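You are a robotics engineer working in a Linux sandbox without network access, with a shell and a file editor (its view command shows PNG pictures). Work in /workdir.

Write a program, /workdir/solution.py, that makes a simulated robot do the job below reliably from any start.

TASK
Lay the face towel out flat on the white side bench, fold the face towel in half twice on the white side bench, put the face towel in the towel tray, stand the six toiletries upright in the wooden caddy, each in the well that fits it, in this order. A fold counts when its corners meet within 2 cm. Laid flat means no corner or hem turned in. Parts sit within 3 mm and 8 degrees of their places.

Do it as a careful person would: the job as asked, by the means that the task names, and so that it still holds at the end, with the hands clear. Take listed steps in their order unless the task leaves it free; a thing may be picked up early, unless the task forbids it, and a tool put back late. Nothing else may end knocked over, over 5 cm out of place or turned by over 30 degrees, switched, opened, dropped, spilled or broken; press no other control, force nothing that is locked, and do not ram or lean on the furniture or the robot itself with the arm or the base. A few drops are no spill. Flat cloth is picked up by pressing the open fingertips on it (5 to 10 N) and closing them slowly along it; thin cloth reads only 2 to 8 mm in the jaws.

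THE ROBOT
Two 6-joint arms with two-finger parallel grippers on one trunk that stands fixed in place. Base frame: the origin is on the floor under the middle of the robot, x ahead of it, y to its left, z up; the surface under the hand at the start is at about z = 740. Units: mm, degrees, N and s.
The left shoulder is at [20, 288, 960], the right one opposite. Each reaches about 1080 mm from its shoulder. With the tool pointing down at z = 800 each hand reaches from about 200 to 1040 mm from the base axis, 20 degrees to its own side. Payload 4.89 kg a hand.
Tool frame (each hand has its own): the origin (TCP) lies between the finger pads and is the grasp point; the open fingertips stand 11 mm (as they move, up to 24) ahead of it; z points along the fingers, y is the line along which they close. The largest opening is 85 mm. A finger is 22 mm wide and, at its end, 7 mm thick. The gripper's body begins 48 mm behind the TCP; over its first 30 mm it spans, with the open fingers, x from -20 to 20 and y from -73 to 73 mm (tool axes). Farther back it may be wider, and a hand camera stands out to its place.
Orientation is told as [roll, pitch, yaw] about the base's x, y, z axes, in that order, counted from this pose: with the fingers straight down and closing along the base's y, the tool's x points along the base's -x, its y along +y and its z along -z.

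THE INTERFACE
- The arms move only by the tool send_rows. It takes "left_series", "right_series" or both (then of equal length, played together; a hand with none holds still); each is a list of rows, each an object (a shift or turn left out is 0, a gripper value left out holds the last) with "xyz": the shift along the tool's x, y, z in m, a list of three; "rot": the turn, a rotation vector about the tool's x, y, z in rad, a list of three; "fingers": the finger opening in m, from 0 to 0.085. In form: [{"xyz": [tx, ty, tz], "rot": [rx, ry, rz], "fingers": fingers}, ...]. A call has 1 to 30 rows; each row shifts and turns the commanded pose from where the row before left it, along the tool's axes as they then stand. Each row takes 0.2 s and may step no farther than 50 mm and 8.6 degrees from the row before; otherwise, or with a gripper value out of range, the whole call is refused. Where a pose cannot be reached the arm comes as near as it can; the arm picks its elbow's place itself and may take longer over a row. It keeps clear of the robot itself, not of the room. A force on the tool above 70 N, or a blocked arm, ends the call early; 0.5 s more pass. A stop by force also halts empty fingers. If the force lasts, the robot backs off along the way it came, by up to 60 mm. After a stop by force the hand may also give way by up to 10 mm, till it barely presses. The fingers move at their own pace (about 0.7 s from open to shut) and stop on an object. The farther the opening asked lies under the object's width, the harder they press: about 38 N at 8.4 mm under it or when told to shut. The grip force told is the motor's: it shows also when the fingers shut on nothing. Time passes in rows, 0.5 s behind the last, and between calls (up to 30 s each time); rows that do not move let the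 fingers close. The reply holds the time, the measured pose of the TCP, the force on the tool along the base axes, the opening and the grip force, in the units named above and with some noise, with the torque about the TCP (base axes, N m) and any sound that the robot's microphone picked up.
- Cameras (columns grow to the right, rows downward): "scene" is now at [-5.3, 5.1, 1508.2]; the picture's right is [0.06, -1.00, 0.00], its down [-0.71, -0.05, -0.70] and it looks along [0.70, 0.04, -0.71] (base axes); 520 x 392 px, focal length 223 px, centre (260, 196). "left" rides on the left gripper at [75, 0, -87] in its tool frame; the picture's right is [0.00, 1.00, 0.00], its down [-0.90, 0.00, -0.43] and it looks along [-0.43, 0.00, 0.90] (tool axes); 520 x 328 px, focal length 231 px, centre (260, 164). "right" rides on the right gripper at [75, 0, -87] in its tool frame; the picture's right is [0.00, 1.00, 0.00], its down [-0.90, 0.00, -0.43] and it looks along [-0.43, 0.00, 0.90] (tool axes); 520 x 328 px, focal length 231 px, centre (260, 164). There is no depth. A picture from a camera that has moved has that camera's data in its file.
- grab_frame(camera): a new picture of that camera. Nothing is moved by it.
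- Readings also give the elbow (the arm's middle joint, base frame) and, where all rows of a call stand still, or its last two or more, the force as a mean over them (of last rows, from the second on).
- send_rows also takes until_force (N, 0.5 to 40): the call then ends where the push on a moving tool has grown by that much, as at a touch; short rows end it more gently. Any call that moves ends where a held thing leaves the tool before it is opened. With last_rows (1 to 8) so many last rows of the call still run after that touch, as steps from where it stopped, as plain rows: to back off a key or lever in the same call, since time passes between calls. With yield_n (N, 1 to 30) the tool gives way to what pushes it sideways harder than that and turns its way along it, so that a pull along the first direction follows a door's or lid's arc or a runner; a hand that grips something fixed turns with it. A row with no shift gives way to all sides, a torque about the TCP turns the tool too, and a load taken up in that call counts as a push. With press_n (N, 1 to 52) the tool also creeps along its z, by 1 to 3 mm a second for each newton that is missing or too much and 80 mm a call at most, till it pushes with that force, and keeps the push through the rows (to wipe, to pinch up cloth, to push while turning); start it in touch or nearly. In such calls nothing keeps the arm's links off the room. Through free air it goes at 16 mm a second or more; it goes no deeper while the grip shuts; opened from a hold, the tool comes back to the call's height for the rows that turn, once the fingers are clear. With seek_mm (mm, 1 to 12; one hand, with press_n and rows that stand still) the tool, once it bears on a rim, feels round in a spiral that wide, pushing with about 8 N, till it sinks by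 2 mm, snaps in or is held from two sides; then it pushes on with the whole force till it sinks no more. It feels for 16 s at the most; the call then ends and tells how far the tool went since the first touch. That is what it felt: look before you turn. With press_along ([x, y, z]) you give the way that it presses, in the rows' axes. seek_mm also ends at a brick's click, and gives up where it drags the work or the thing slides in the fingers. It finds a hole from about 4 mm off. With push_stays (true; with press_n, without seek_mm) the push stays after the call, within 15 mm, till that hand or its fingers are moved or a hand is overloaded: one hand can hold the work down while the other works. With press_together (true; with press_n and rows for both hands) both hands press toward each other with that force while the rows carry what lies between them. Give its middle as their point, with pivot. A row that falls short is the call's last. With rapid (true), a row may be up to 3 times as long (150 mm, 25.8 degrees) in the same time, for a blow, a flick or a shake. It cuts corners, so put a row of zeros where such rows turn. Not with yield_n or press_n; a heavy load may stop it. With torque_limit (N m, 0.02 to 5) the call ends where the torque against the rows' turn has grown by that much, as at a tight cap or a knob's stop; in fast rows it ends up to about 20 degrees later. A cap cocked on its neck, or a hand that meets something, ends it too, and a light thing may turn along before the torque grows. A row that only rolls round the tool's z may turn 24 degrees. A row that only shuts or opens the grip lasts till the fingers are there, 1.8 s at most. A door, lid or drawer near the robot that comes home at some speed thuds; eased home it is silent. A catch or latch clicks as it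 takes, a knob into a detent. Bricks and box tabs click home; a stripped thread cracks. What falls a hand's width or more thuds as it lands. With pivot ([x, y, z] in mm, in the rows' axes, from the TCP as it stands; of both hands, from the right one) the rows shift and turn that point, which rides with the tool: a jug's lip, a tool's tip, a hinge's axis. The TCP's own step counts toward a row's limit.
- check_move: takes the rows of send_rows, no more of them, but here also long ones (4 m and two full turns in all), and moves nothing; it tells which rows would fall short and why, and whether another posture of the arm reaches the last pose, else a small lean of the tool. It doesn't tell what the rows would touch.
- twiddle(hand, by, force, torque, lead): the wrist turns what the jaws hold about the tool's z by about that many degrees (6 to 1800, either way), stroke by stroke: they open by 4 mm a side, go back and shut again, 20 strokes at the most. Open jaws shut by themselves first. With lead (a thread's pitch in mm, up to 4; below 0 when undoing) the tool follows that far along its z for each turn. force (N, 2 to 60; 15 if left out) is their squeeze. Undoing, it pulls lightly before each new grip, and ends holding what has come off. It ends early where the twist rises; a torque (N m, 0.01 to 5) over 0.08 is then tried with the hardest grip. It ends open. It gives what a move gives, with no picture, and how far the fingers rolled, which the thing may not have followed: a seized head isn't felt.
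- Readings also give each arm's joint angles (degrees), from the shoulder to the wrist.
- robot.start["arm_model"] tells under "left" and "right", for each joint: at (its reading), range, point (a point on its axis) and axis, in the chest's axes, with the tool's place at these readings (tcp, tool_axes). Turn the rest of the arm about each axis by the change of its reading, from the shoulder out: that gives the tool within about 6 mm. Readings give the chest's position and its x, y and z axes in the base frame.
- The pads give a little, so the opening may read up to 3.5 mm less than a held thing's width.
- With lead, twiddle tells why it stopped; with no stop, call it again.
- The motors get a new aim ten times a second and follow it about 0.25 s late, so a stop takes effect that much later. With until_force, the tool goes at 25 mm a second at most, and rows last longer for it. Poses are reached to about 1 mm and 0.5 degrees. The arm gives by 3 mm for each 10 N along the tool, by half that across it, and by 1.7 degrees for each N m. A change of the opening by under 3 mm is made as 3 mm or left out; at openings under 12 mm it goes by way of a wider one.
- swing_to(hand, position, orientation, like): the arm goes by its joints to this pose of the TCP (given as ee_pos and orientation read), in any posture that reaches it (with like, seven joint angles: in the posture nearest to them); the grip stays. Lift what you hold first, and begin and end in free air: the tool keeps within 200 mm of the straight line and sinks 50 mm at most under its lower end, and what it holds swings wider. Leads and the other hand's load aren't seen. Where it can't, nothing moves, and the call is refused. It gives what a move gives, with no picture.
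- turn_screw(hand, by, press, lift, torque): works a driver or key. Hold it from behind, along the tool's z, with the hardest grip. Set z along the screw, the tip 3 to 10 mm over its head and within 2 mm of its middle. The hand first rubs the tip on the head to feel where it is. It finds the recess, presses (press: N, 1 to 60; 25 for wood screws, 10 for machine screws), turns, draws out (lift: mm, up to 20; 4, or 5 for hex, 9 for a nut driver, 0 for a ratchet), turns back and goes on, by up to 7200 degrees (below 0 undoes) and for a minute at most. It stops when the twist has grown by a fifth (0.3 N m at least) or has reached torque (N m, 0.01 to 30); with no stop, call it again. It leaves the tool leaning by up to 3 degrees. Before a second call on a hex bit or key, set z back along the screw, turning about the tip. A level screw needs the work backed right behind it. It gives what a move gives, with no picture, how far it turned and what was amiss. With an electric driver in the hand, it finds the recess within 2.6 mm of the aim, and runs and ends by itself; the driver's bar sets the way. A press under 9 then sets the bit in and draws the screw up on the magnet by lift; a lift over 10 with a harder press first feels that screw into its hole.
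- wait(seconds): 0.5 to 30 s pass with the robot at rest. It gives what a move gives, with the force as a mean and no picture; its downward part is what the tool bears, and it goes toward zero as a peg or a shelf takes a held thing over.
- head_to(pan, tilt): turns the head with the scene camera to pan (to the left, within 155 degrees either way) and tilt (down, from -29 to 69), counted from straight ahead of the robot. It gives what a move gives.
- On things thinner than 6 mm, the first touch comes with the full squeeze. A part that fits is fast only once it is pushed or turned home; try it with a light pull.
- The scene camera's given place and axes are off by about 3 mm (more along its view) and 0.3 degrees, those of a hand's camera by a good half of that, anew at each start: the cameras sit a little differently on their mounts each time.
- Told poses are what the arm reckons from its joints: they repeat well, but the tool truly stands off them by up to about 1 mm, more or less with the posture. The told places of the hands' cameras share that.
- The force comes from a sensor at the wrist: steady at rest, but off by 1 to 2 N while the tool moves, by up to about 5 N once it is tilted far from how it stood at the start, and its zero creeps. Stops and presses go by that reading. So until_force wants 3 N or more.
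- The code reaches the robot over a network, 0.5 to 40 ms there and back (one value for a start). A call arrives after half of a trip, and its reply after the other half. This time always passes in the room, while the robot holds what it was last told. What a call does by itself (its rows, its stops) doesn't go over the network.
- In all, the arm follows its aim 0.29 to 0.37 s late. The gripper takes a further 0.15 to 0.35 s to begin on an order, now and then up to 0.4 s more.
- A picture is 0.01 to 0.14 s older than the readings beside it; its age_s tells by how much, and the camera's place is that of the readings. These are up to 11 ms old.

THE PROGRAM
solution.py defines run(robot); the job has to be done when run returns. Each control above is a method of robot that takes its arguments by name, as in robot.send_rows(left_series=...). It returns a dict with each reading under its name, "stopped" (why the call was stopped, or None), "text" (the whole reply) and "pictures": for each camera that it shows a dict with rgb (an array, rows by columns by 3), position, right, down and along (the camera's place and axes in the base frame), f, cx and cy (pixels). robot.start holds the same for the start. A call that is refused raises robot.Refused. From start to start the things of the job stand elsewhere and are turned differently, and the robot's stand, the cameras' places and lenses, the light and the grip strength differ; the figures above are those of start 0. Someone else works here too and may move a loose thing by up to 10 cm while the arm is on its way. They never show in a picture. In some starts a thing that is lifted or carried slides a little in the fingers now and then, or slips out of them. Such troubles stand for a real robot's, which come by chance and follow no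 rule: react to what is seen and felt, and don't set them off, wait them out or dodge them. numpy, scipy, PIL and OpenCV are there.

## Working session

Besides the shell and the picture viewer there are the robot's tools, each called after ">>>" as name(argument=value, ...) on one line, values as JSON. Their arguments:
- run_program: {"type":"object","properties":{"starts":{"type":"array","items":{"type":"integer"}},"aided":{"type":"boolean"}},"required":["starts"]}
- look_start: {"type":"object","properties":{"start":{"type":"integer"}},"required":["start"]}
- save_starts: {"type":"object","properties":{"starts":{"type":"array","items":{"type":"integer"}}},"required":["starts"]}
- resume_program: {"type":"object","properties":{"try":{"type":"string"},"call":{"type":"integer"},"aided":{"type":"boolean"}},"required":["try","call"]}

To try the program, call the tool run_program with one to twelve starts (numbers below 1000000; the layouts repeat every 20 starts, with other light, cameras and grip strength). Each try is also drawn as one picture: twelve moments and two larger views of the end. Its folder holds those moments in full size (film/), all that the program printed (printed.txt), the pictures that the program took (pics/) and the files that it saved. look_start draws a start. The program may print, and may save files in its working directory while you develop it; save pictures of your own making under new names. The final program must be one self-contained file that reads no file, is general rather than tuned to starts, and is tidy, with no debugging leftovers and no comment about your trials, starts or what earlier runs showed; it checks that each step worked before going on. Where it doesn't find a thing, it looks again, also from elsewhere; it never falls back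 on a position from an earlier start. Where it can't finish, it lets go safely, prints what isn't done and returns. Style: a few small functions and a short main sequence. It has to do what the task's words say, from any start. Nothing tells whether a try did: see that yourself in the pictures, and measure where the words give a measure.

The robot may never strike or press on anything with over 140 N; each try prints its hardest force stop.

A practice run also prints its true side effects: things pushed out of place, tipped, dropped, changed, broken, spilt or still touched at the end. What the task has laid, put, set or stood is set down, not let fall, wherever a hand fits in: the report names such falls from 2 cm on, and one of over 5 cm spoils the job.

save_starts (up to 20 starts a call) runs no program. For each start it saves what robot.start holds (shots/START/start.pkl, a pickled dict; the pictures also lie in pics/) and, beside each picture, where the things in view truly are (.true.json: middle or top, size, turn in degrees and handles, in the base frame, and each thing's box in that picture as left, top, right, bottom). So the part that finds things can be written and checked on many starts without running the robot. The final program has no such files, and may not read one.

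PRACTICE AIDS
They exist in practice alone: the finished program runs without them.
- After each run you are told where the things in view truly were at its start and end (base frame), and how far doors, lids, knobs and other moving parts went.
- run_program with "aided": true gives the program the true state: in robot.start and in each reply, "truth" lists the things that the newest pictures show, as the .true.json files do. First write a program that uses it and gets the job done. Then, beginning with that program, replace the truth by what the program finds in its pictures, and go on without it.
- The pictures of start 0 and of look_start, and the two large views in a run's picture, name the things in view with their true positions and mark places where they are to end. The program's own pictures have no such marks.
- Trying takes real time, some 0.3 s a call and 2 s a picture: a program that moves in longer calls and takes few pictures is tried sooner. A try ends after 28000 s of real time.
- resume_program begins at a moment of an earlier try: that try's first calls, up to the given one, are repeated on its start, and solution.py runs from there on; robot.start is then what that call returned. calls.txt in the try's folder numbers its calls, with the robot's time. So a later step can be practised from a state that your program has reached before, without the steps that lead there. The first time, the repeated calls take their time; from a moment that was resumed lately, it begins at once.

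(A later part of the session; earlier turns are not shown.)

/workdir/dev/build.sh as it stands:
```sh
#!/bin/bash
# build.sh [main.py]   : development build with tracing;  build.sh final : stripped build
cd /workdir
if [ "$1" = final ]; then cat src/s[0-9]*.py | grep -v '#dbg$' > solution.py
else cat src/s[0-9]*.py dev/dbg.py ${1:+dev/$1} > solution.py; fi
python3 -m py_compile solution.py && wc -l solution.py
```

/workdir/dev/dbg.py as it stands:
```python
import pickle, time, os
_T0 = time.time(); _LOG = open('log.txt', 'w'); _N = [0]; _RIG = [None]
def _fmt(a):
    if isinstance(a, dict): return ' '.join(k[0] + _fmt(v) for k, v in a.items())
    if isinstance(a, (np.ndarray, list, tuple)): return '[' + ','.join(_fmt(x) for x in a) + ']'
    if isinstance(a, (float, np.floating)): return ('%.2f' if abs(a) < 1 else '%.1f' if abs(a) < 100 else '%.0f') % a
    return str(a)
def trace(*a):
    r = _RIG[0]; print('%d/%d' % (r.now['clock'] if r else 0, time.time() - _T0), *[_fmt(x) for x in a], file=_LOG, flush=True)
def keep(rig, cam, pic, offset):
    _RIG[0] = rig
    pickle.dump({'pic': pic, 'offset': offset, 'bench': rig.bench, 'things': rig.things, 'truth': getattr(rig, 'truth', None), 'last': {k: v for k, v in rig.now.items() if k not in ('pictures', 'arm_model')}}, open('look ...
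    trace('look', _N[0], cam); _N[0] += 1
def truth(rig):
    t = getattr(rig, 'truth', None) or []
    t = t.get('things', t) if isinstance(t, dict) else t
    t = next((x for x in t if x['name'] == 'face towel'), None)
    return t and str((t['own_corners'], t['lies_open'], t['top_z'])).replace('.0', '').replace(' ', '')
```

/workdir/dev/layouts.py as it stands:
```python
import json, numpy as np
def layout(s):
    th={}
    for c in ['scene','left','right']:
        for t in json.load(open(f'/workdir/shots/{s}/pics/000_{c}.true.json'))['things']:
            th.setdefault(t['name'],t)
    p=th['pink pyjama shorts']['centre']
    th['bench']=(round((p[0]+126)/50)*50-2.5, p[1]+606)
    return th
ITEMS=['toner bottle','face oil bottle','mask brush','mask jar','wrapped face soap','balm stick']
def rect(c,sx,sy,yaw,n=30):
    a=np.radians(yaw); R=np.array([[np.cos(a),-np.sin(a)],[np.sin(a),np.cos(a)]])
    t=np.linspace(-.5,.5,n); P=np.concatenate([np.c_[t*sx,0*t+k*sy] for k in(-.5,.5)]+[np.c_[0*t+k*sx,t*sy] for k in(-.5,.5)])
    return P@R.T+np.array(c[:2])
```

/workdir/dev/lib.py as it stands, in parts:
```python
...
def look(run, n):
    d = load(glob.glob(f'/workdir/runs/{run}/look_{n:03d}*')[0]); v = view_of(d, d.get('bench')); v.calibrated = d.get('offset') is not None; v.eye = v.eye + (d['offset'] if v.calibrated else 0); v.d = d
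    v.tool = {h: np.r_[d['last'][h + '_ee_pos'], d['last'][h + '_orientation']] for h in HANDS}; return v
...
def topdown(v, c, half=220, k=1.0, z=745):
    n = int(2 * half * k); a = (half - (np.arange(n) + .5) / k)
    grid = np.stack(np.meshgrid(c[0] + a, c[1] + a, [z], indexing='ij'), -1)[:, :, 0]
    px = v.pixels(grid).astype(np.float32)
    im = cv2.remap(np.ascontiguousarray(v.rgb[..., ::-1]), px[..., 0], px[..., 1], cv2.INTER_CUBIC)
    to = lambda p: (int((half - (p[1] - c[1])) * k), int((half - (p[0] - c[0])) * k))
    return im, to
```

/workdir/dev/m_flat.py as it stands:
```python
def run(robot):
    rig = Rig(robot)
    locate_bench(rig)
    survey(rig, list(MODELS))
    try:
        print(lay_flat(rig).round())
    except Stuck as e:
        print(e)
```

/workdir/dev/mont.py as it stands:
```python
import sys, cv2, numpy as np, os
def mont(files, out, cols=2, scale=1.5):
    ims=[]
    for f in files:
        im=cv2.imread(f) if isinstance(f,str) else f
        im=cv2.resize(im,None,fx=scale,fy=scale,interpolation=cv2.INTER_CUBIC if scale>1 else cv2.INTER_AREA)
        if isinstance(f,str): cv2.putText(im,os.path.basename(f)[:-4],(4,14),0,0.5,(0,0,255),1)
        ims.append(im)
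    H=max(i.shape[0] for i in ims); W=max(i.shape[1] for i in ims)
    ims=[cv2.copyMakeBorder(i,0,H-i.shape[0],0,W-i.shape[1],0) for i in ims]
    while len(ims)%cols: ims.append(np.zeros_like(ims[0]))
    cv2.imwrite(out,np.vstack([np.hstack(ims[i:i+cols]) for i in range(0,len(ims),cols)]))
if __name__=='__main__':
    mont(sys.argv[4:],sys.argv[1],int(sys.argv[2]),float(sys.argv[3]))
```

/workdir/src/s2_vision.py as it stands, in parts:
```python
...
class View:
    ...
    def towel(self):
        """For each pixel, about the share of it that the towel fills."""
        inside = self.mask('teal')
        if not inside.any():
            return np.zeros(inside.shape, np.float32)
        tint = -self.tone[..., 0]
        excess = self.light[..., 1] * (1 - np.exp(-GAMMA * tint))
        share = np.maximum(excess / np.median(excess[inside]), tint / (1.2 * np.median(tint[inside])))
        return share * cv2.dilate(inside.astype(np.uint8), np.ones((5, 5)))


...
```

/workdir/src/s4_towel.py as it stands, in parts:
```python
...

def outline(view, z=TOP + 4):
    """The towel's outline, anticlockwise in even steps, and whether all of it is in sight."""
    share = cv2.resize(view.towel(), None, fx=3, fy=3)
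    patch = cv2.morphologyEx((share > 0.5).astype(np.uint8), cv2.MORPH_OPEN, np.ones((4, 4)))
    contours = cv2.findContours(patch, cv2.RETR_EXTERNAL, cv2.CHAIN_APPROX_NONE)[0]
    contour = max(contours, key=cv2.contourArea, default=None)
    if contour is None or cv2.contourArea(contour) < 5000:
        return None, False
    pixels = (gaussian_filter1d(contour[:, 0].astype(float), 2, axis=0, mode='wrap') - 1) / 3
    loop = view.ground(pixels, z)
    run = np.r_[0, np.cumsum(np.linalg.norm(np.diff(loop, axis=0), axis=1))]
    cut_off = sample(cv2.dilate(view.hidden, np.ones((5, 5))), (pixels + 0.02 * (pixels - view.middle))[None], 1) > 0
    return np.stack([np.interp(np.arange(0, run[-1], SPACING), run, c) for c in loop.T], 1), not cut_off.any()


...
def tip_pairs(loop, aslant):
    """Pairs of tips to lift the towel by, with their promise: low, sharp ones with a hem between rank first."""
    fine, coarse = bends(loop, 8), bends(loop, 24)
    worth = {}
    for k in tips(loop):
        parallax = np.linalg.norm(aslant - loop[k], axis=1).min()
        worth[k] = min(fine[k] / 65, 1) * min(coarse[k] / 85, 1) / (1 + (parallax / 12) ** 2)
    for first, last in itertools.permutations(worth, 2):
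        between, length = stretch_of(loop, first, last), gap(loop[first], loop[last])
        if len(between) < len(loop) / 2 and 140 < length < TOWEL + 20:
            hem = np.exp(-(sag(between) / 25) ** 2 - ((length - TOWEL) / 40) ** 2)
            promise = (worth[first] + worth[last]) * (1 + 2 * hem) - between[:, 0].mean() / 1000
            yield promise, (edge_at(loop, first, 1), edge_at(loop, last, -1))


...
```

View /workdir/v/m.png

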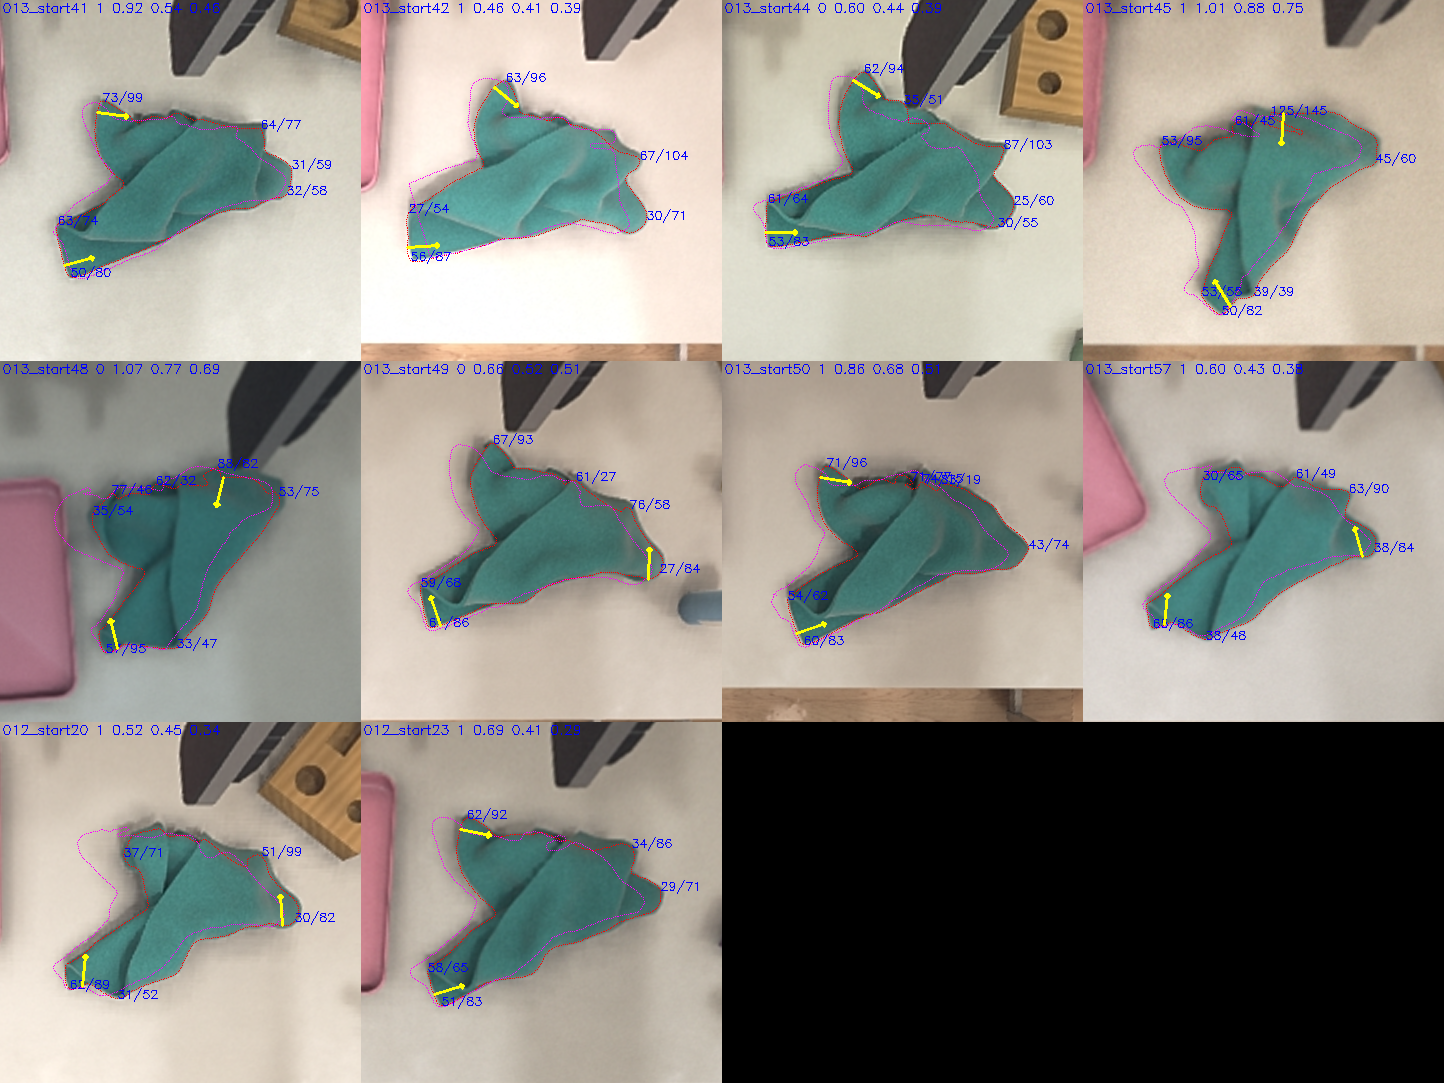

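```bash
cd /workdir; sed -i 's/tint \/ (1.2 \* np.median/tint \/ (0.6 * np.median/' src/s2_vision.py; sed -i 's/(parallax \/ 12) \*\* 2/(parallax \/ 20) ** 2/; s/min(fine\[k\] \/ 65, 1) \* min(coarse/min(fine[k] \/ 55, 1) * min(coarse/; s/def outline(view, z=TOP + 4)/def outline(view, z=TOP + 5)/' src/s4_towel.py; python3 - <<'E'
p='/workdir/src/s4_towel.py'; s=open(p).read()
s=s.replace("cv2.morphologyEx((share > 0.5).astype(np.uint8), cv2.MORPH_OPEN, np.ones((4, 4)))","cv2.morphologyEx((share > 0.5).astype(np.uint8), cv2.MORPH_CLOSE, np.ones((9, 9)))")
open(p,'w').write(s)
E
dev/build.sh m_flat.py
```

```text
1080 solution.py
```

>>> run_program(starts=[0,1,2,3,5,8,12,14,17,19], aided=true)

```text
start 0: the program ran to its end; ended at 83 s after 78 calls; force stops 0; side effects: none; picture: runs/014_start0/film.png
truly, at the start (base frame, mm): face towel middle [755.0, 33.0, 764.0], its own corners [[835.0, 60.0, 752.0], [758.0, 10.0, 743.0], [824.0, 15.0, 755.0], [662.0, 151.0, 743.0]], 22% lying open; towel tray top [813.0, 336.0, 744.0], turned -90.0 degrees; wooden caddy middle [914.0, -158.0, 751.0], turned 141.0 degrees; toner bottle middle [694.0, -362.0, 782.0], turned 114.0 degrees; face oil bottle middle [873.0, -344.0, 777.0], turned 35.0 degrees; mask brush middle [637.0, -190.0, 779.0], turned -2.0 degrees; mask jar middle [715.0, -221.0, 758.0], turned -31.0 degrees; wrapped face soap middle [618.0, -365.0, 759.0], turned 55.0 degrees; balm stick middle [608.0, -255.0, 767.0], turned 39.0 degrees; pink pyjama shorts middle [671.0, -566.0, 781.0], its own corners (two of the hem, then the upper outer ends) [[627.0, -551.0, 745.0], [635.0, -662.0, 746.0], [748.0, -666.0, 745.0], [770.0, -537.0, 747.0]], the middle of its top edge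 [699.0, -632.0, 745.0], 17% lying open; washing basket middle [675.0, -586.0, 780.0], turned -90.0 degrees
truly, at the end (base frame, mm): face towel middle [758.0, 43.0, 763.0], its own corners [[843.0, 70.0, 754.0], [763.0, 22.0, 743.0], [830.0, 32.0, 757.0], [661.0, 151.0, 743.0]], 22% lying open; white side bench top [798.0, 40.0, 740.0], turned 90.0 degrees; towel tray top [814.0, 377.0, 744.0], turned -90.0 degrees; wooden caddy middle [914.0, -158.0, 751.0], turned 141.0 degrees; toner bottle middle [694.0, -362.0, 782.0], turned 114.0 degrees; mask brush middle [637.0, -190.0, 779.0], turned -2.0 degrees; mask jar middle [715.0, -221.0, 758.0], turned -31.0 degrees; wrapped face soap middle [618.0, -365.0, 759.0], turned 55.0 degrees; balm stick middle [608.0, -255.0, 767.0], turned 39.0 degrees; light switch rocker middle [1036.0, 350.0, 1143.0], turned to 7.0 degrees (shut -7.0, open 7.0)
truly, parts that move: light switch rocker turns from -7 (shut) to 7 (open) degrees: 7 at the start, 7 to 7 on the way, 7 at the end
the towel does not lie flat

start 1: the program ran to its end; ended at 57 s after 38 calls; force stops 0; side effects: none; picture: runs/014_start1/film.png
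truly, at the start (base frame, mm): face towel middle [647.0, -55.0, 763.0], its own corners [[729.0, 26.0, 744.0], [657.0, -91.0, 743.0], [708.0, -101.0, 743.0], [542.0, 57.0, 744.0]], 24% lying open; towel tray top [763.0, 239.0, 744.0], turned -86.0 degrees; wooden caddy middle [826.0, -278.0, 751.0], turned -109.0 degrees; toner bottle middle [567.0, -400.0, 782.0], turned -86.0 degrees; face oil bottle middle [489.0, -520.0, 777.0], turned 83.0 degrees; mask brush middle [531.0, -474.0, 779.0], turned 2.0 degrees; mask jar middle [691.0, -459.0, 758.0], turned -110.0 degrees; wrapped face soap middle [611.0, -318.0, 759.0], turned -40.0 degrees; balm stick middle [578.0, -456.0, 767.0], turned 165.0 degrees; pink pyjama shorts middle [571.0, -666.0, 781.0], its own corners (two of the hem, then the upper outer ends) [[527.0, -651.0, 745.0], [535.0, -762.0, 746.0], [648.0, -766.0, 745.0], [671.0, -637.0, 747.0]], the middle of its top edge [600.0, -732.0, 745.0], 17% lying open; washing basket middle [575.0, -686.0, 780.0], turned -90.0 degrees; towel tray middle [763.0, 239.0, 751.0], turned -86.0 degrees; light switch rocker middle [935.0, 250.0, 1143.0], turned to 7.0 degrees (shut -7.0, open 7.0)
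truly, at the end (base frame, mm): face towel middle [605.0, -44.0, 743.0], its own corners [[754.0, -206.0, 743.0], [443.0, -195.0, 745.0], [458.0, 119.0, 743.0], [766.0, 98.0, 756.0]], 100% lying open; white side bench top [698.0, -60.0, 740.0], turned 90.0 degrees; towel tray top [763.0, 239.0, 744.0], turned -86.0 degrees; wooden caddy middle [833.0, -280.0, 751.0], turned -112.0 degrees; toner bottle middle [567.0, -400.0, 782.0], turned -86.0 degrees; face oil bottle middle [489.0, -520.0, 777.0], turned 83.0 degrees; mask brush middle [531.0, -474.0, 779.0], turned 2.0 degrees; mask jar middle [691.0, -459.0, 758.0], turned -110.0 degrees; wrapped face soap middle [611.0, -318.0, 759.0], turned -40.0 degrees; balm stick middle [578.0, -456.0, 767.0], turned 165.0 degrees; light switch rocker middle [935.0, 250.0, 1143.0], turned to 7.0 degrees (shut -7.0, open 7.0)
truly, parts that move: light switch rocker turns from -7 (shut) to 7 (open) degrees: 7 at the start, 7 to 7 on the way, 7 at the end
[[ 442. -195.]
 [ 757. -205.]
 [ 775.  109.]
 [ 457.  123.]]

start 2: the program ran to its end; ended at 116 s after 90 calls; force stops 0; side effects: none; picture: runs/014_start2/film.png
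truly, at the start (base frame, mm): face towel middle [673.0, 178.0, 763.0], its own corners [[779.0, 213.0, 745.0], [672.0, 140.0, 742.0], [728.0, 100.0, 743.0], [589.0, 313.0, 743.0]], 25% lying open; white side bench top [748.0, 140.0, 740.0], turned 90.0 degrees; towel tray top [778.0, 455.0, 744.0], turned -93.0 degrees; wooden caddy middle [822.0, -114.0, 751.0], turned -1.0 degrees; toner bottle middle [638.0, -86.0, 782.0], turned 65.0 degrees; face oil bottle middle [556.0, -306.0, 777.0], turned 68.0 degrees; mask brush middle [609.0, -277.0, 779.0], turned -56.0 degrees; mask jar middle [659.0, -193.0, 758.0], turned -21.0 degrees; wrapped face soap middle [884.0, -232.0, 759.0], turned -162.0 degrees; balm stick middle [538.0, -173.0, 767.0], turned 66.0 degrees; pink pyjama shorts middle [621.0, -466.0, 781.0], its own corners (two of the hem, then the upper outer ends) [[577.0, -451.0, 745.0], [585.0, -562.0, 746.0], [698.0, -566.0, 745.0], [720.0, -437.0, 747.0]], the middle of its top edge [649.0, -532.0, 745.0], 17% lying open; towel tray middle [778.0, 455.0, 751.0], turned -93.0 degrees; washing basket middle [625.0, -486.0, 780.0], turned -90.0 degrees
truly, at the end (base frame, mm): face towel middle [748.0, 106.0, 748.0], its own corners [[828.0, 310.0, 743.0], [677.0, 35.0, 743.0], [744.0, -63.0, 784.0], [584.0, 166.0, 743.0]], 59% lying open; white side bench top [748.0, 140.0, 740.0], turned 90.0 degrees; towel tray top [778.0, 455.0, 744.0], turned -93.0 degrees; wooden caddy middle [822.0, -114.0, 751.0], turned -1.0 degrees; toner bottle middle [638.0, -86.0, 782.0], turned 65.0 degrees; face oil bottle middle [556.0, -306.0, 777.0], turned 68.0 degrees; mask brush middle [609.0, -277.0, 779.0], turned -56.0 degrees; mask jar middle [659.0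, -193.0, 758.0], turned -21.0 degrees; wrapped face soap middle [884.0, -232.0, 759.0], turned -162.0 degrees; balm stick middle [538.0, -173.0, 767.0], turned 66.0 degrees; light switch rocker middle [986.0, 450.0, 1143.0], turned to 7.0 degrees (shut -7.0, open 7.0); towel tray middle [778.0, 455.0, 751.0], turned -93.0 degrees
truly, parts that move: light switch rocker turns from -7 (shut) to 7 (open) degrees: 7 at the start, 7 to 7 on the way, 7 at the end
the towel does not lie flat

start 3: the program ran to its end; ended at 114 s after 91 calls; force stops 0; side effects: none; picture: runs/014_start3/film.png
truly, at the start (base frame, mm): face towel middle [696.0, 48.0, 763.0], its own corners [[782.0, 131.0, 745.0], [707.0, 14.0, 744.0], [763.0, 14.0, 758.0], [584.0, 152.0, 743.0]], 24% lying open; towel tray top [715.0, 317.0, 744.0], turned -93.0 degrees; wooden caddy middle [845.0, -333.0, 751.0], turned 69.0 degrees; toner bottle middle [554.0, -411.0, 782.0], turned 21.0 degrees; face oil bottle middle [548.0, -347.0, 777.0], turned -160.0 degrees; mask brush middle [714.0, -237.0, 779.0], turned -75.0 degrees; mask jar middle [673.0, -420.0, 758.0], turned 98.0 degrees; wrapped face soap middle [665.0, -162.0, 759.0], turned 151.0 degrees; balm stick middle [576.0, -176.0, 767.0], turned 95.0 degrees; towel tray middle [715.0, 317.0, 751.0], turned -93.0 degrees; pink pyjama shorts middle [621.0, -566.0, 781.0], its own corners (two of the hem, then the upper outer ends) [[577.0, -551.0, 745.0], [585.0, -662.0, 746.0], [698.0, -666.0, 745.0], [721.0, -537.0, 747.0]], the middle of its top edge [649.0, -632.0, 745.0], 17% lying open; washing basket middle [625.0, -586.0, 780.0], turned -90.0 degrees; light switch rocker middle [985.0, 350.0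, 1143.0], turned to 7.0 degrees (shut -7.0, open 7.0)
truly, at the end (base frame, mm): face towel middle [719.0, 55.0, 744.0], its own corners [[817.0, -138.0, 743.0], [524.0, -46.0, 746.0], [623.0, 207.0, 793.0], [908.0, 143.0, 749.0]], 93% lying open; white side bench top [747.0, 40.0, 740.0], turned 90.0 degrees; towel tray top [715.0, 317.0, 744.0], turned -93.0 degrees; wooden caddy middle [845.0, -333.0, 751.0], turned 69.0 degrees; toner bottle middle [554.0, -411.0, 782.0], turned 21.0 degrees; face oil bottle middle [548.0, -347.0, 777.0], turned -160.0 degrees; mask brush middle [714.0, -237.0, 779.0], turned -75.0 degrees; wrapped face soap middle [665.0, -162.0, 759.0], turned 151.0 degrees; balm stick middle [576.0, -176.0, 767.0], turned 95.0 degrees; light switch rocker middle [985.0, 350.0, 1143.0], turned to 7.0 degrees (shut -7.0, open 7.0); towel tray middle [715.0, 317.0, 751.0], turned -93.0 degrees
truly, parts that move: light switch rocker turns from -7 (shut) to 7 (open) degrees: 7 at the start, 7 to 7 on the way, 7 at the end
the towel does not lie flat

start 5: the program ran to its end; ended at 54 s after 39 calls; force stops 0; side effects: none; picture: runs/014_start5/film.png
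truly, at the start (base frame, mm): face towel middle [722.0, 146.0, 764.0], its own corners [[765.0, 256.0, 743.0], [738.0, 124.0, 742.0], [797.0, 161.0, 753.0], [582.0, 192.0, 743.0]], 23% lying open; white side bench top [797.0, 90.0, 740.0], turned 90.0 degrees; towel tray top [852.0, 427.0, 744.0], turned -95.0 degrees; wooden caddy middle [861.0, -177.0, 751.0], turned 47.0 degrees; toner bottle middle [629.0, -190.0, 782.0], turned 90.0 degrees; face oil bottle middle [668.0, -247.0, 777.0], turned -163.0 degrees; mask brush middle [893.0, -328.0, 779.0], turned 154.0 degrees; mask jar middle [729.0, -344.0, 758.0], turned 43.0 degrees; wrapped face soap middle [604.0, -323.0, 759.0], turned 164.0 degrees; balm stick middle [618.0, -380.0, 767.0], turned 48.0 degrees; pink pyjama shorts middle [671.0, -516.0, 781.0], its own corners (two of the hem, then the upper outer ends) [[627.0, -501.0, 745.0], [635.0, -612.0, 746.0], [748.0, -616.0, 745.0], [770.0, -487.0, 747.0]], the middle of its top edge [699.0, -582.0, 745.0], 17% lying open; washing basket middle [675.0, -536.0, 780.0], turned -90.0 degrees
truly, at the end (base frame, mm): face towel middle [759.0, 111.0, 747.0], its own corners [[925.0, 227.0, 746.0], [614.0, 252.0, 743.0], [655.0, -58.0, 743.0], [874.0, 1.0, 753.0]], 75% lying open; white side bench top [797.0, 90.0, 740.0], turned 90.0 degrees; wooden caddy middle [861.0, -177.0, 751.0], turned 47.0 degrees; towel tray middle [852.0, 427.0, 751.0], turned -95.0 degrees; light switch rocker middle [1036.0, 400.0, 1143.0], turned to 7.0 degrees (shut -7.0, open 7.0)
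truly, parts that move: light switch rocker turns from -7 (shut) to 7 (open) degrees: 7 at the start, 7 to 7 on the way, 7 at the end
the towel shows no two tips to lift it by

start 8: the program ran to its end; ended at 98 s after 81 calls; force stops 0; side effects: none; picture: runs/014_start8/film.png
truly, at the start (base frame, mm): face towel middle [775.0, 135.0, 766.0], its own corners [[825.0, 199.0, 778.0], [783.0, 115.0, 743.0], [836.0, 153.0, 764.0], [658.0, 213.0, 744.0]], 23% lying open; white side bench top [798.0, 90.0, 740.0], turned 90.0 degrees; towel tray top [718.0, 363.0, 744.0], turned -86.0 degrees; wooden caddy middle [902.0, -191.0, 751.0], turned 33.0 degrees; toner bottle middle [655.0, -235.0, 782.0], turned 24.0 degrees; face oil bottle middle [752.0, -140.0, 777.0], turned 67.0 degrees; mask brush middle [595.0, -255.0, 779.0], turned -64.0 degrees; mask jar middle [658.0, -133.0, 758.0], turned -148.0 degrees; wrapped face soap middle [729.0, -235.0, 759.0], turned -87.0 degrees; balm stick middle [588.0, -201.0, 767.0], turned 93.0 degrees; towel tray middle [718.0, 363.0, 751.0], turned -86.0 degrees; pink pyjama shorts middle [671.0, -516.0, 781.0], its own corners (two of the hem, then the upper outer ends) [[627.0, -501.0, 745.0], [635.0, -612.0, 746.0], [748.0, -616.0, 745.0], [770.0, -487.0, 747.0]], the middle of its top edge [699.0, -582.0, 745.0], 17% lying open
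truly, at the end (base frame, mm): face towel middle [788.0, 57.0, 745.0], its own corners [[600.0, 159.0, 744.0], [709.0, -137.0, 743.0], [802.0, -21.0, 743.0], [896.0, 252.0, 743.0]], 82% lying open; white side bench top [798.0, 90.0, 740.0], turned 90.0 degrees; wooden caddy middle [902.0, -191.0, 751.0], turned 33.0 degrees; toner bottle middle [655.0, -235.0, 782.0], turned 24.0 degrees; face oil bottle middle [752.0, -140.0, 777.0], turned 67.0 degrees; mask brush middle [595.0, -255.0, 779.0], turned -64.0 degrees; mask jar middle [658.0, -133.0, 758.0], turned -148.0 degrees; wrapped face soap middle [729.0, -235.0, 759.0], turned -87.0 degrees; balm stick middle [588.0, -201.0, 767.0], turned 93.0 degrees; towel tray middle [718.0, 363.0, 751.0], turned -86.0 degrees
truly, parts that move: light switch rocker turns from -7 (shut) to 7 (open) degrees: 7 at the start, 7 to 7 on the way, 7 at the end
the towel does not lie flat

start 12: the program ran to its end; ended at 112 s after 87 calls; force stops 0; side effects: none; picture: runs/014_start12/film.png
truly, at the start (base frame, mm): face towel middle [768.0, 145.0, 763.0], its own corners [[858.0, 218.0, 745.0], [775.0, 111.0, 744.0], [831.0, 105.0, 747.0], [665.0, 258.0, 743.0]], 23% lying open; white side bench top [797.0, 90.0, 740.0], turned 90.0 degrees; towel tray top [847.0, 381.0, 744.0], turned -87.0 degrees; wooden caddy middle [830.0, -196.0, 751.0], turned -175.0 degrees; toner bottle middle [594.0, -240.0, 782.0], turned -134.0 degrees; face oil bottle middle [736.0, -307.0, 777.0], turned 25.0 degrees; mask brush middle [659.0, -232.0, 779.0], turned -125.0 degrees; mask jar middle [869.0, -315.0, 758.0], turned 54.0 degrees; wrapped face soap middle [647.0, -148.0, 759.0], turned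 82.0 degrees; balm stick middle [642.0, -359.0, 767.0], turned 41.0 degrees; towel tray middle [847.0, 381.0, 751.0], turned -87.0 degrees; pink pyjama shorts middle [671.0, -516.0, 781.0], its own corners (two of the hem, then the upper outer ends) [[627.0, -501.0, 745.0], [635.0, -612.0, 746.0], [748.0, -616.0, 745.0], [770.0, -487.0, 747.0]], the middle of its top edge [699.0, -582.0, 745.0], 17% lying open; washing basket middle [675.0, -536.0, 780.0], turned -90.0 degrees
truly, at the end (base frame, mm): face towel middle [762.0, 144.0, 760.0], its own corners [[856.0, 221.0, 744.0], [771.0, 109.0, 744.0], [824.0, 124.0, 750.0], [686.0, 265.0, 743.0]], 24% lying open; white side bench top [797.0, 90.0, 740.0], turned 90.0 degrees; towel tray top [847.0, 381.0, 744.0], turned -87.0 degrees; wooden caddy middle [830.0, -196.0, 751.0], turned -175.0 degrees; toner bottle middle [594.0, -240.0, 782.0], turned -134.0 degrees; face oil bottle middle [736.0, -307.0, 777.0], turned 25.0 degrees; mask brush middle [659.0, -232.0, 779.0], turned -125.0 degrees; mask jar middle [869.0, -315.0, 758.0], turned 54.0 degrees; wrapped face soap middle [647.0, -148.0, 759.0], turned 82.0 degrees; balm stick middle [642.0, -359.0, 767.0], turned 41.0 degrees; towel tray middle [847.0, 381.0, 751.0], turned -87.0 degrees; light switch rocker middle [1036.0, 400.0, 1143.0], turned to 7.0 degrees (shut -7.0, open 7.0)
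truly, parts that move: light switch rocker turns from -7 (shut) to 7 (open) degrees: 7 at the start, 7 to 7 on the way, 7 at the end
the towel does not lie flat

start 14: the program ran to its end; ended at 30 s after 29 calls; force stops 0; side effects: none; picture: runs/014_start14/film.png
truly, at the start (base frame, mm): face towel middle [817.0, 45.0, 764.0], its own corners [[901.0, 66.0, 746.0], [819.0, 18.0, 743.0], [881.0, 18.0, 759.0], [727.0, 167.0, 743.0]], 22% lying open; white side bench top [797.0, 40.0, 740.0], turned 90.0 degrees; towel tray top [816.0, 366.0, 744.0], turned -89.0 degrees; wooden caddy middle [895.0, -218.0, 751.0], turned -80.0 degrees; toner bottle middle [762.0, -244.0, 782.0], turned -100.0 degrees; face oil bottle middle [771.0, -169.0, 777.0], turned -4.0 degrees; mask brush middle [729.0, -384.0, 779.0], turned -158.0 degrees; mask jar middle [701.0, -299.0, 758.0], turned -179.0 degrees; wrapped face soap middle [619.0, -339.0, 759.0], turned 43.0 degrees; balm stick middle [617.0, -215.0, 767.0], turned 120.0 degrees; pink pyjama shorts middle [671.0, -566.0, 781.0], its own corners (two of the hem, then the upper outer ends) [[627.0, -551.0, 745.0], [635.0, -662.0, 746.0], [748.0, -666.0, 745.0], [771.0, -537.0, 747.0]], the middle of its top edge [699.0, -632.0, 745.0], 17% lying open; washing basket middle [675.0, -586.0, 780.0], turned -90.0 degrees; towel tray middle [816.0, 366.0, 751.0], turned -89.0 degrees
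truly, at the end (base frame, mm): face towel middle [817.0, 45.0, 764.0], its own corners [[901.0, 66.0, 746.0], [819.0, 18.0, 743.0], [881.0, 18.0, 759.0], [727.0, 167.0, 743.0]], 22% lying open; white side bench top [797.0, 40.0, 740.0], turned 90.0 degrees; towel tray top [816.0, 366.0, 744.0], turned -89.0 degrees; wooden caddy middle [895.0, -218.0, 751.0], turned -80.0 degrees; toner bottle middle [762.0, -244.0, 782.0], turned -100.0 degrees; face oil bottle middle [771.0, -169.0, 777.0], turned -4.0 degrees; mask brush middle [729.0, -384.0, 779.0], turned -158.0 degrees; mask jar middle [701.0, -299.0, 758.0], turned -179.0 degrees; wrapped face soap middle [619.0, -339.0, 759.0], turned 43.0 degrees; balm stick middle [617.0, -215.0, 767.0], turned 120.0 degrees; pink pyjama shorts middle [671.0, -566.0, 781.0], its own corners (two of the hem, then the upper outer ends) [[627.0, -551.0, 745.0], [635.0, -662.0, 746.0], [748.0, -666.0, 745.0], [771.0, -537.0, 747.0]], the middle of its top edge [699.0, -632.0, 745.0], 17% lying open; towel tray middle [816.0, 366.0, 751.0], turned -89.0 degrees; washing basket middle [675.0, -586.0, 780.0], turned -90.0 degrees
truly, parts that move: light switch rocker turns from -7 (shut) to 7 (open) degrees: 7 at the start, 7 to 7 on the way, 7 at the end
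the towel shows no two tips to lift it by

start 17: the program ran to its end; ended at 157 s after 86 calls; force stops 0; side effects: none; picture: runs/014_start17/film.png
truly, at the start (base frame, mm): face towel middle [743.0, 132.0, 764.0], its own corners [[825.0, 162.0, 745.0], [747.0, 110.0, 743.0], [808.0, 108.0, 769.0], [649.0, 248.0, 744.0]], 22% lying open; white side bench top [797.0, 90.0, 740.0], turned 90.0 degrees; towel tray top [814.0, 394.0, 744.0], turned -64.0 degrees; wooden caddy middle [903.0, -137.0, 751.0], turned -150.0 degrees; toner bottle middle [677.0, -150.0, 782.0], turned -148.0 degrees; face oil bottle middle [659.0, -361.0, 777.0], turned 102.0 degrees; mask brush middle [598.0, -128.0, 779.0], turned 133.0 degrees; mask jar middle [724.0, -230.0, 758.0], turned -33.0 degrees; wrapped face soap middle [610.0, -227.0, 759.0], turned -50.0 degrees; balm stick middle [856.0, -289.0, 767.0], turned 136.0 degrees; towel tray middle [814.0, 394.0, 751.0], turned -64.0 degrees; pink pyjama shorts middle [671.0, -516.0, 781.0], its own corners (two of the hem, then the upper outer ends) [[627.0, -501.0, 745.0], [635.0, -612.0, 746.0], [748.0, -616.0, 745.0], [770.0, -487.0, 747.0]], the middle of its top edge [699.0, -582.0, 745.0], 17% lying open; washing basket middle [675.0, -536.0, 780.0], turned -90.0 degrees
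truly, at the end (base frame, mm): face towel middle [776.0, 122.0, 743.0], its own corners [[964.0, 238.0, 743.0], [894.0, -64.0, 752.0], [587.0, 1.0, 743.0], [667.0, 308.0, 743.0]], 98% lying open; white side bench top [797.0, 90.0, 740.0], turned 90.0 degrees; towel tray top [814.0, 410.0, 744.0], turned -64.0 degrees; wooden caddy middle [905.0, -138.0, 751.0], turned -151.0 degrees; toner bottle middle [677.0, -150.0, 782.0], turned -148.0 degrees; face oil bottle middle [659.0, -361.0, 777.0], turned 102.0 degrees; mask brush middle [598.0, -128.0, 779.0], turned 133.0 degrees; mask jar middle [724.0, -230.0, 758.0], turned -33.0 degrees; wrapped face soap middle [610.0, -227.0, 759.0], turned -50.0 degrees; balm stick middle [856.0, -289.0, 767.0], turned 136.0 degrees; light switch rocker middle [1036.0, 400.0, 1143.0], turned to 7.0 degrees (shut -7.0, open 7.0)
truly, parts that move: light switch rocker turns from -7 (shut) to 7 (open) degrees: 7 at the start, 7 to 7 on the way, 7 at the end
the towel does not lie flat

start 19: the program ran to its end; ended at 121 s after 97 calls; force stops 0; side effects: none; picture: runs/014_start19/film.png
truly, at the start (base frame, mm): face towel middle [765.0, 71.0, 765.0], its own corners [[869.0, 120.0, 744.0], [766.0, 39.0, 743.0], [812.0, 10.0, 749.0], [678.0, 178.0, 770.0]], 23% lying open; white side bench top [747.0, 40.0, 740.0], turned 90.0 degrees; towel tray top [777.0, 300.0, 744.0], turned -85.0 degrees; wooden caddy middle [828.0, -260.0, 751.0], turned -90.0 degrees; toner bottle middle [782.0, -404.0, 782.0], turned 18.0 degrees; face oil bottle middle [663.0, -301.0, 777.0], turned -178.0 degrees; mask brush middle [933.0, -290.0, 779.0], turned -51.0 degrees; mask jar middle [571.0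, -351.0, 758.0], turned -107.0 degrees; wrapped face soap middle [714.0, -168.0, 759.0], turned -97.0 degrees; balm stick middle [564.0, -221.0, 767.0], turned -25.0 degrees; towel tray middle [777.0, 300.0, 751.0], turned -85.0 degrees; pink pyjama shorts middle [621.0, -566.0, 781.0], its own corners (two of the hem, then the upper outer ends) [[577.0, -551.0, 745.0], [585.0, -662.0, 746.0], [698.0, -666.0, 745.0], [721.0, -537.0, 747.0]], the middle of its top edge [649.0, -632.0, 745.0], 17% lying open; washing basket middle [625.0, -586.0, 780.0], turned -90.0 degrees
truly, at the end (base frame, mm): face towel middle [767.0, 75.0, 761.0], its own corners [[870.0, 118.0, 744.0], [769.0, 42.0, 744.0], [824.0, 13.0, 763.0], [732.0, 209.0, 743.0]], 24% lying open; white side bench top [747.0, 40.0, 740.0], turned 90.0 degrees; towel tray top [774.0, 328.0, 744.0], turned -85.0 degrees; wooden caddy middle [828.0, -260.0, 751.0], turned -90.0 degrees; toner bottle middle [782.0, -404.0, 782.0], turned 18.0 degrees; face oil bottle middle [663.0, -301.0, 777.0], turned -178.0 degrees; mask brush middle [933.0, -290.0, 779.0], turned -51.0 degrees; mask jar middle [571.0, -351.0, 758.0], turned -107.0 degrees; wrapped face soap middle [714.0, -168.0, 759.0], turned -97.0 degrees; balm stick middle [564.0, -221.0, 767.0], turned -25.0 degrees; light switch rocker middle [985.0, 350.0, 1143.0], turned to 7.0 degrees (shut -7.0, open 7.0); towel tray middle [774.0, 328.0, 751.0], turned -85.0 degrees
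truly, parts that move: light switch rocker turns from -7 (shut) to 7 (open) degrees: 7 at the start, 7 to 7 on the way, 7 at the end
the towel does not lie flat
```

```bash
cd /workdir/runs; cat > ../dev/lg.sh <<'E'
#!/bin/bash
# lg.sh run pattern
for r in /workdir/runs/$1*; do echo "== $(basename $r)"; grep -E "$2" $r/log.txt | cut -c1-${3:-150}; done
E
chmod +x ../dev/lg.sh; for s in 0 12 14 19; do ../dev/lg.sh 014_start$s 'pinched|stretched|pair|move [^N]' 130 | head -12; done
```

```text
== 014_start0
22/33 pair -0.07 18.7 [825,59.7] [757,-83.8] l-94.1 r41.3
22/33 pair -0.06 18.8 [827,90.1] [757,-83.8] l-77.5 r41.3
22/33 pair 0.53 16.5 [678,154] [828,84.3] l-17.5 r-56.6
22/33 pair 0.05 14.7 [659,114] [828,84.3] l73.2 r-56.6
22/33 pair 0.56 16.2 [678,154] [805,100] l-17.5 r26.7
22/33 pair 0.08 14.3 [659,114] [805,100] l73.2 r26.7
22/33 pair 0.62 19.2 [665,136] [732,-83.0] l-98.8 r-71.8
22/33 pair 0.04 19.3 [659,88.4] [732,-83.0] l-66.1 r-71.8
40/58 pair 1.3 19.3 [666,135] [723,-30.0] l-92.5 r-79.3
40/58 pair 1.0 19.1 [675,154] [756,-8.5] l-15.3 r-81.2
54/80 pair -0.40 19.3 [665,138] [729,-79.0] l-93.7 r-83.5
== 014_start12
14/24 pair 0.61 18.8 [848,208] [780,42.9] l-129 r-128
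14/24 pair 0.80 19.0 [848,208] [821,89.0] l-129 r-98.0
14/24 pair 0.51 4.7 [719,260] [821,89.0] l-58.3 r-98.0
14/24 pair 0.86 -15.5 [845,229] [719,260] l-13.9 r-58.3
14/24 pair 1.1 5.4 [845,229] [675,267] l-13.9 r14.1
14/24 pair 0.40 19.3 [697,269] [756,35.2] l11.0 r-44.2
14/24 pair 0.68 19.4 [667,245] [756,35.2] l-68.0 r-44.2
14/24 pair 0.76 18.1 [667,245] [807,71.8] l-68.0 r31.5
28/47 pinched right 4.7 [683,238,769,0.20,-0.20,14.3] [-0.50,1.5,5.6] None
42/79 pair 0.56 18.8 [848,209] [777,40.4] l-130 r-128
42/79 pair 0.61 18.6 [848,209] [821,89.6] l-130 r-106
== 014_start14
11/18 pair 0.26 13.8 [889,60.7] [803,-69.4] l-114 r12.8
11/18 pair 0.18 14.0 [894,95.6] [803,-69.4] l-75.0 r12.8
11/18 pair 0.20 14.6 [894,95.6] [869,-21.0] l-75.0 r-95.0
11/18 pair 0.68 7.6 [896,83.8] [742,167] l-70.2 r-19.0
11/18 pair 0.30 8.3 [896,83.8] [722,126] l-70.2 r-113
11/19 pair 0.62 7.9 [872,108] [742,167] l23.2 r-19.0
11/19 pair 0.24 8.9 [872,108] [722,126] l23.2 r-113
11/19 pair 0.88 14.5 [730,152] [791,-49.1] l-96.7 r-89.2
11/19 pair 0.88 13.7 [730,152] [854,-32.7] l-96.7 r21.8
11/19 pair 0.46 14.3 [721,102] [791,-49.1] l-65.4 r-89.2
11/19 pair 0.48 13.1 [721,102] [854,-32.7] l-65.4 r21.8
== 014_start19
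31/45 pair 0.53 18.2 [858,111] [750,-37.5] l33.6 r38.9
31/45 pair 0.60 18.7 [858,111] [799,-14.7] l33.6 r-111
31/45 pair -0.03 3.9 [735,194] [831,66.3] l-68.5 r-92.3
31/45 pair 0.56 -14.1 [690,203] [831,66.3] l9.4 r-92.3
31/45 pair 0.56 -2.3 [860,132] [735,194] l-27.0 r-68.5
31/45 pair 1.2 -19.5 [860,132] [690,203] l-27.0 r9.4
31/45 pair 0.09 -14.0 [714,207] [725,-36.9] l6.8 r-62.9
31/45 pair 0.16 -14.2 [714,207] [781,-19.9] l6.8 r6.3
31/45 pair 0.79 8.9 [680,184] [725,-36.9] l-76.5 r-62.9
31/45 pair 0.74 8.5 [680,184] [781,-19.9] l-76.5 r6.3
43/66 pinched left 0.00 [710,191,770,0.10,0.00,-76.4] [-1.3,-0.60,5.5] None
```

```bash
cd /workdir/dev; cat > t6.py <<'E'
from lib import *
import re
def states(run):
    out=[]; n=None
    for l in open(f'/workdir/runs/{run}/log.txt'):
        w=l.split()
        if w[1]=='look': n=int(w[2]); cam=w[3]
        if w[1]=='towel': out.append([n,eval(w[3]) if w[3]!='None' else None,[]])
        if w[1]=='pinched' and out: out[-1][2].append((w[2],float(w[3]),eval(w[4])))
        if w[1]=='stretched' and out: out[-1].append(w[2])
    return out
ims=[]; cols=int(sys.argv[1])
for run in sys.argv[2:]:
    S=states(run); S=[s for k,s in enumerate(S) if k+1==len(S) or S[k+1][0]!=s[0]+1][:cols]
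    for s in S:
        v=look(run,s[0]); loop,_=outline(v); c=loop.mean(0) if loop is not None else v.eye[:2]
        im,to=topdown(v,c,215,0.68,745)
        if s[1]:
            for i,c in enumerate(s[1][0]): cv2.circle(im,to(c),2,(0,0,255),-1); cv2.putText(im,'%d'%i,to(c),0,.45,(0,0,255))
        for h,w,p in s[2]: cv2.circle(im,to(p),3,(0,255,255),-1); cv2.putText(im,'%s%.0f'%(h[0].upper(),w),to(p),0,.45,(0,255,255))
        cv2.putText(im,run[9:]+' %s %s'%(s[1] and s[1][1],s[3:]),(2,12),0,.45,(255,0,0)); ims.append(im)
    ims+=[np.zeros_like(ims[0])]*(cols-len(S))
mont(ims,'/workdir/v/m.png',cols,1)
E
python3 t6.py 5 014_start{2,3,8,17,5}
```

```text
(no output)
```

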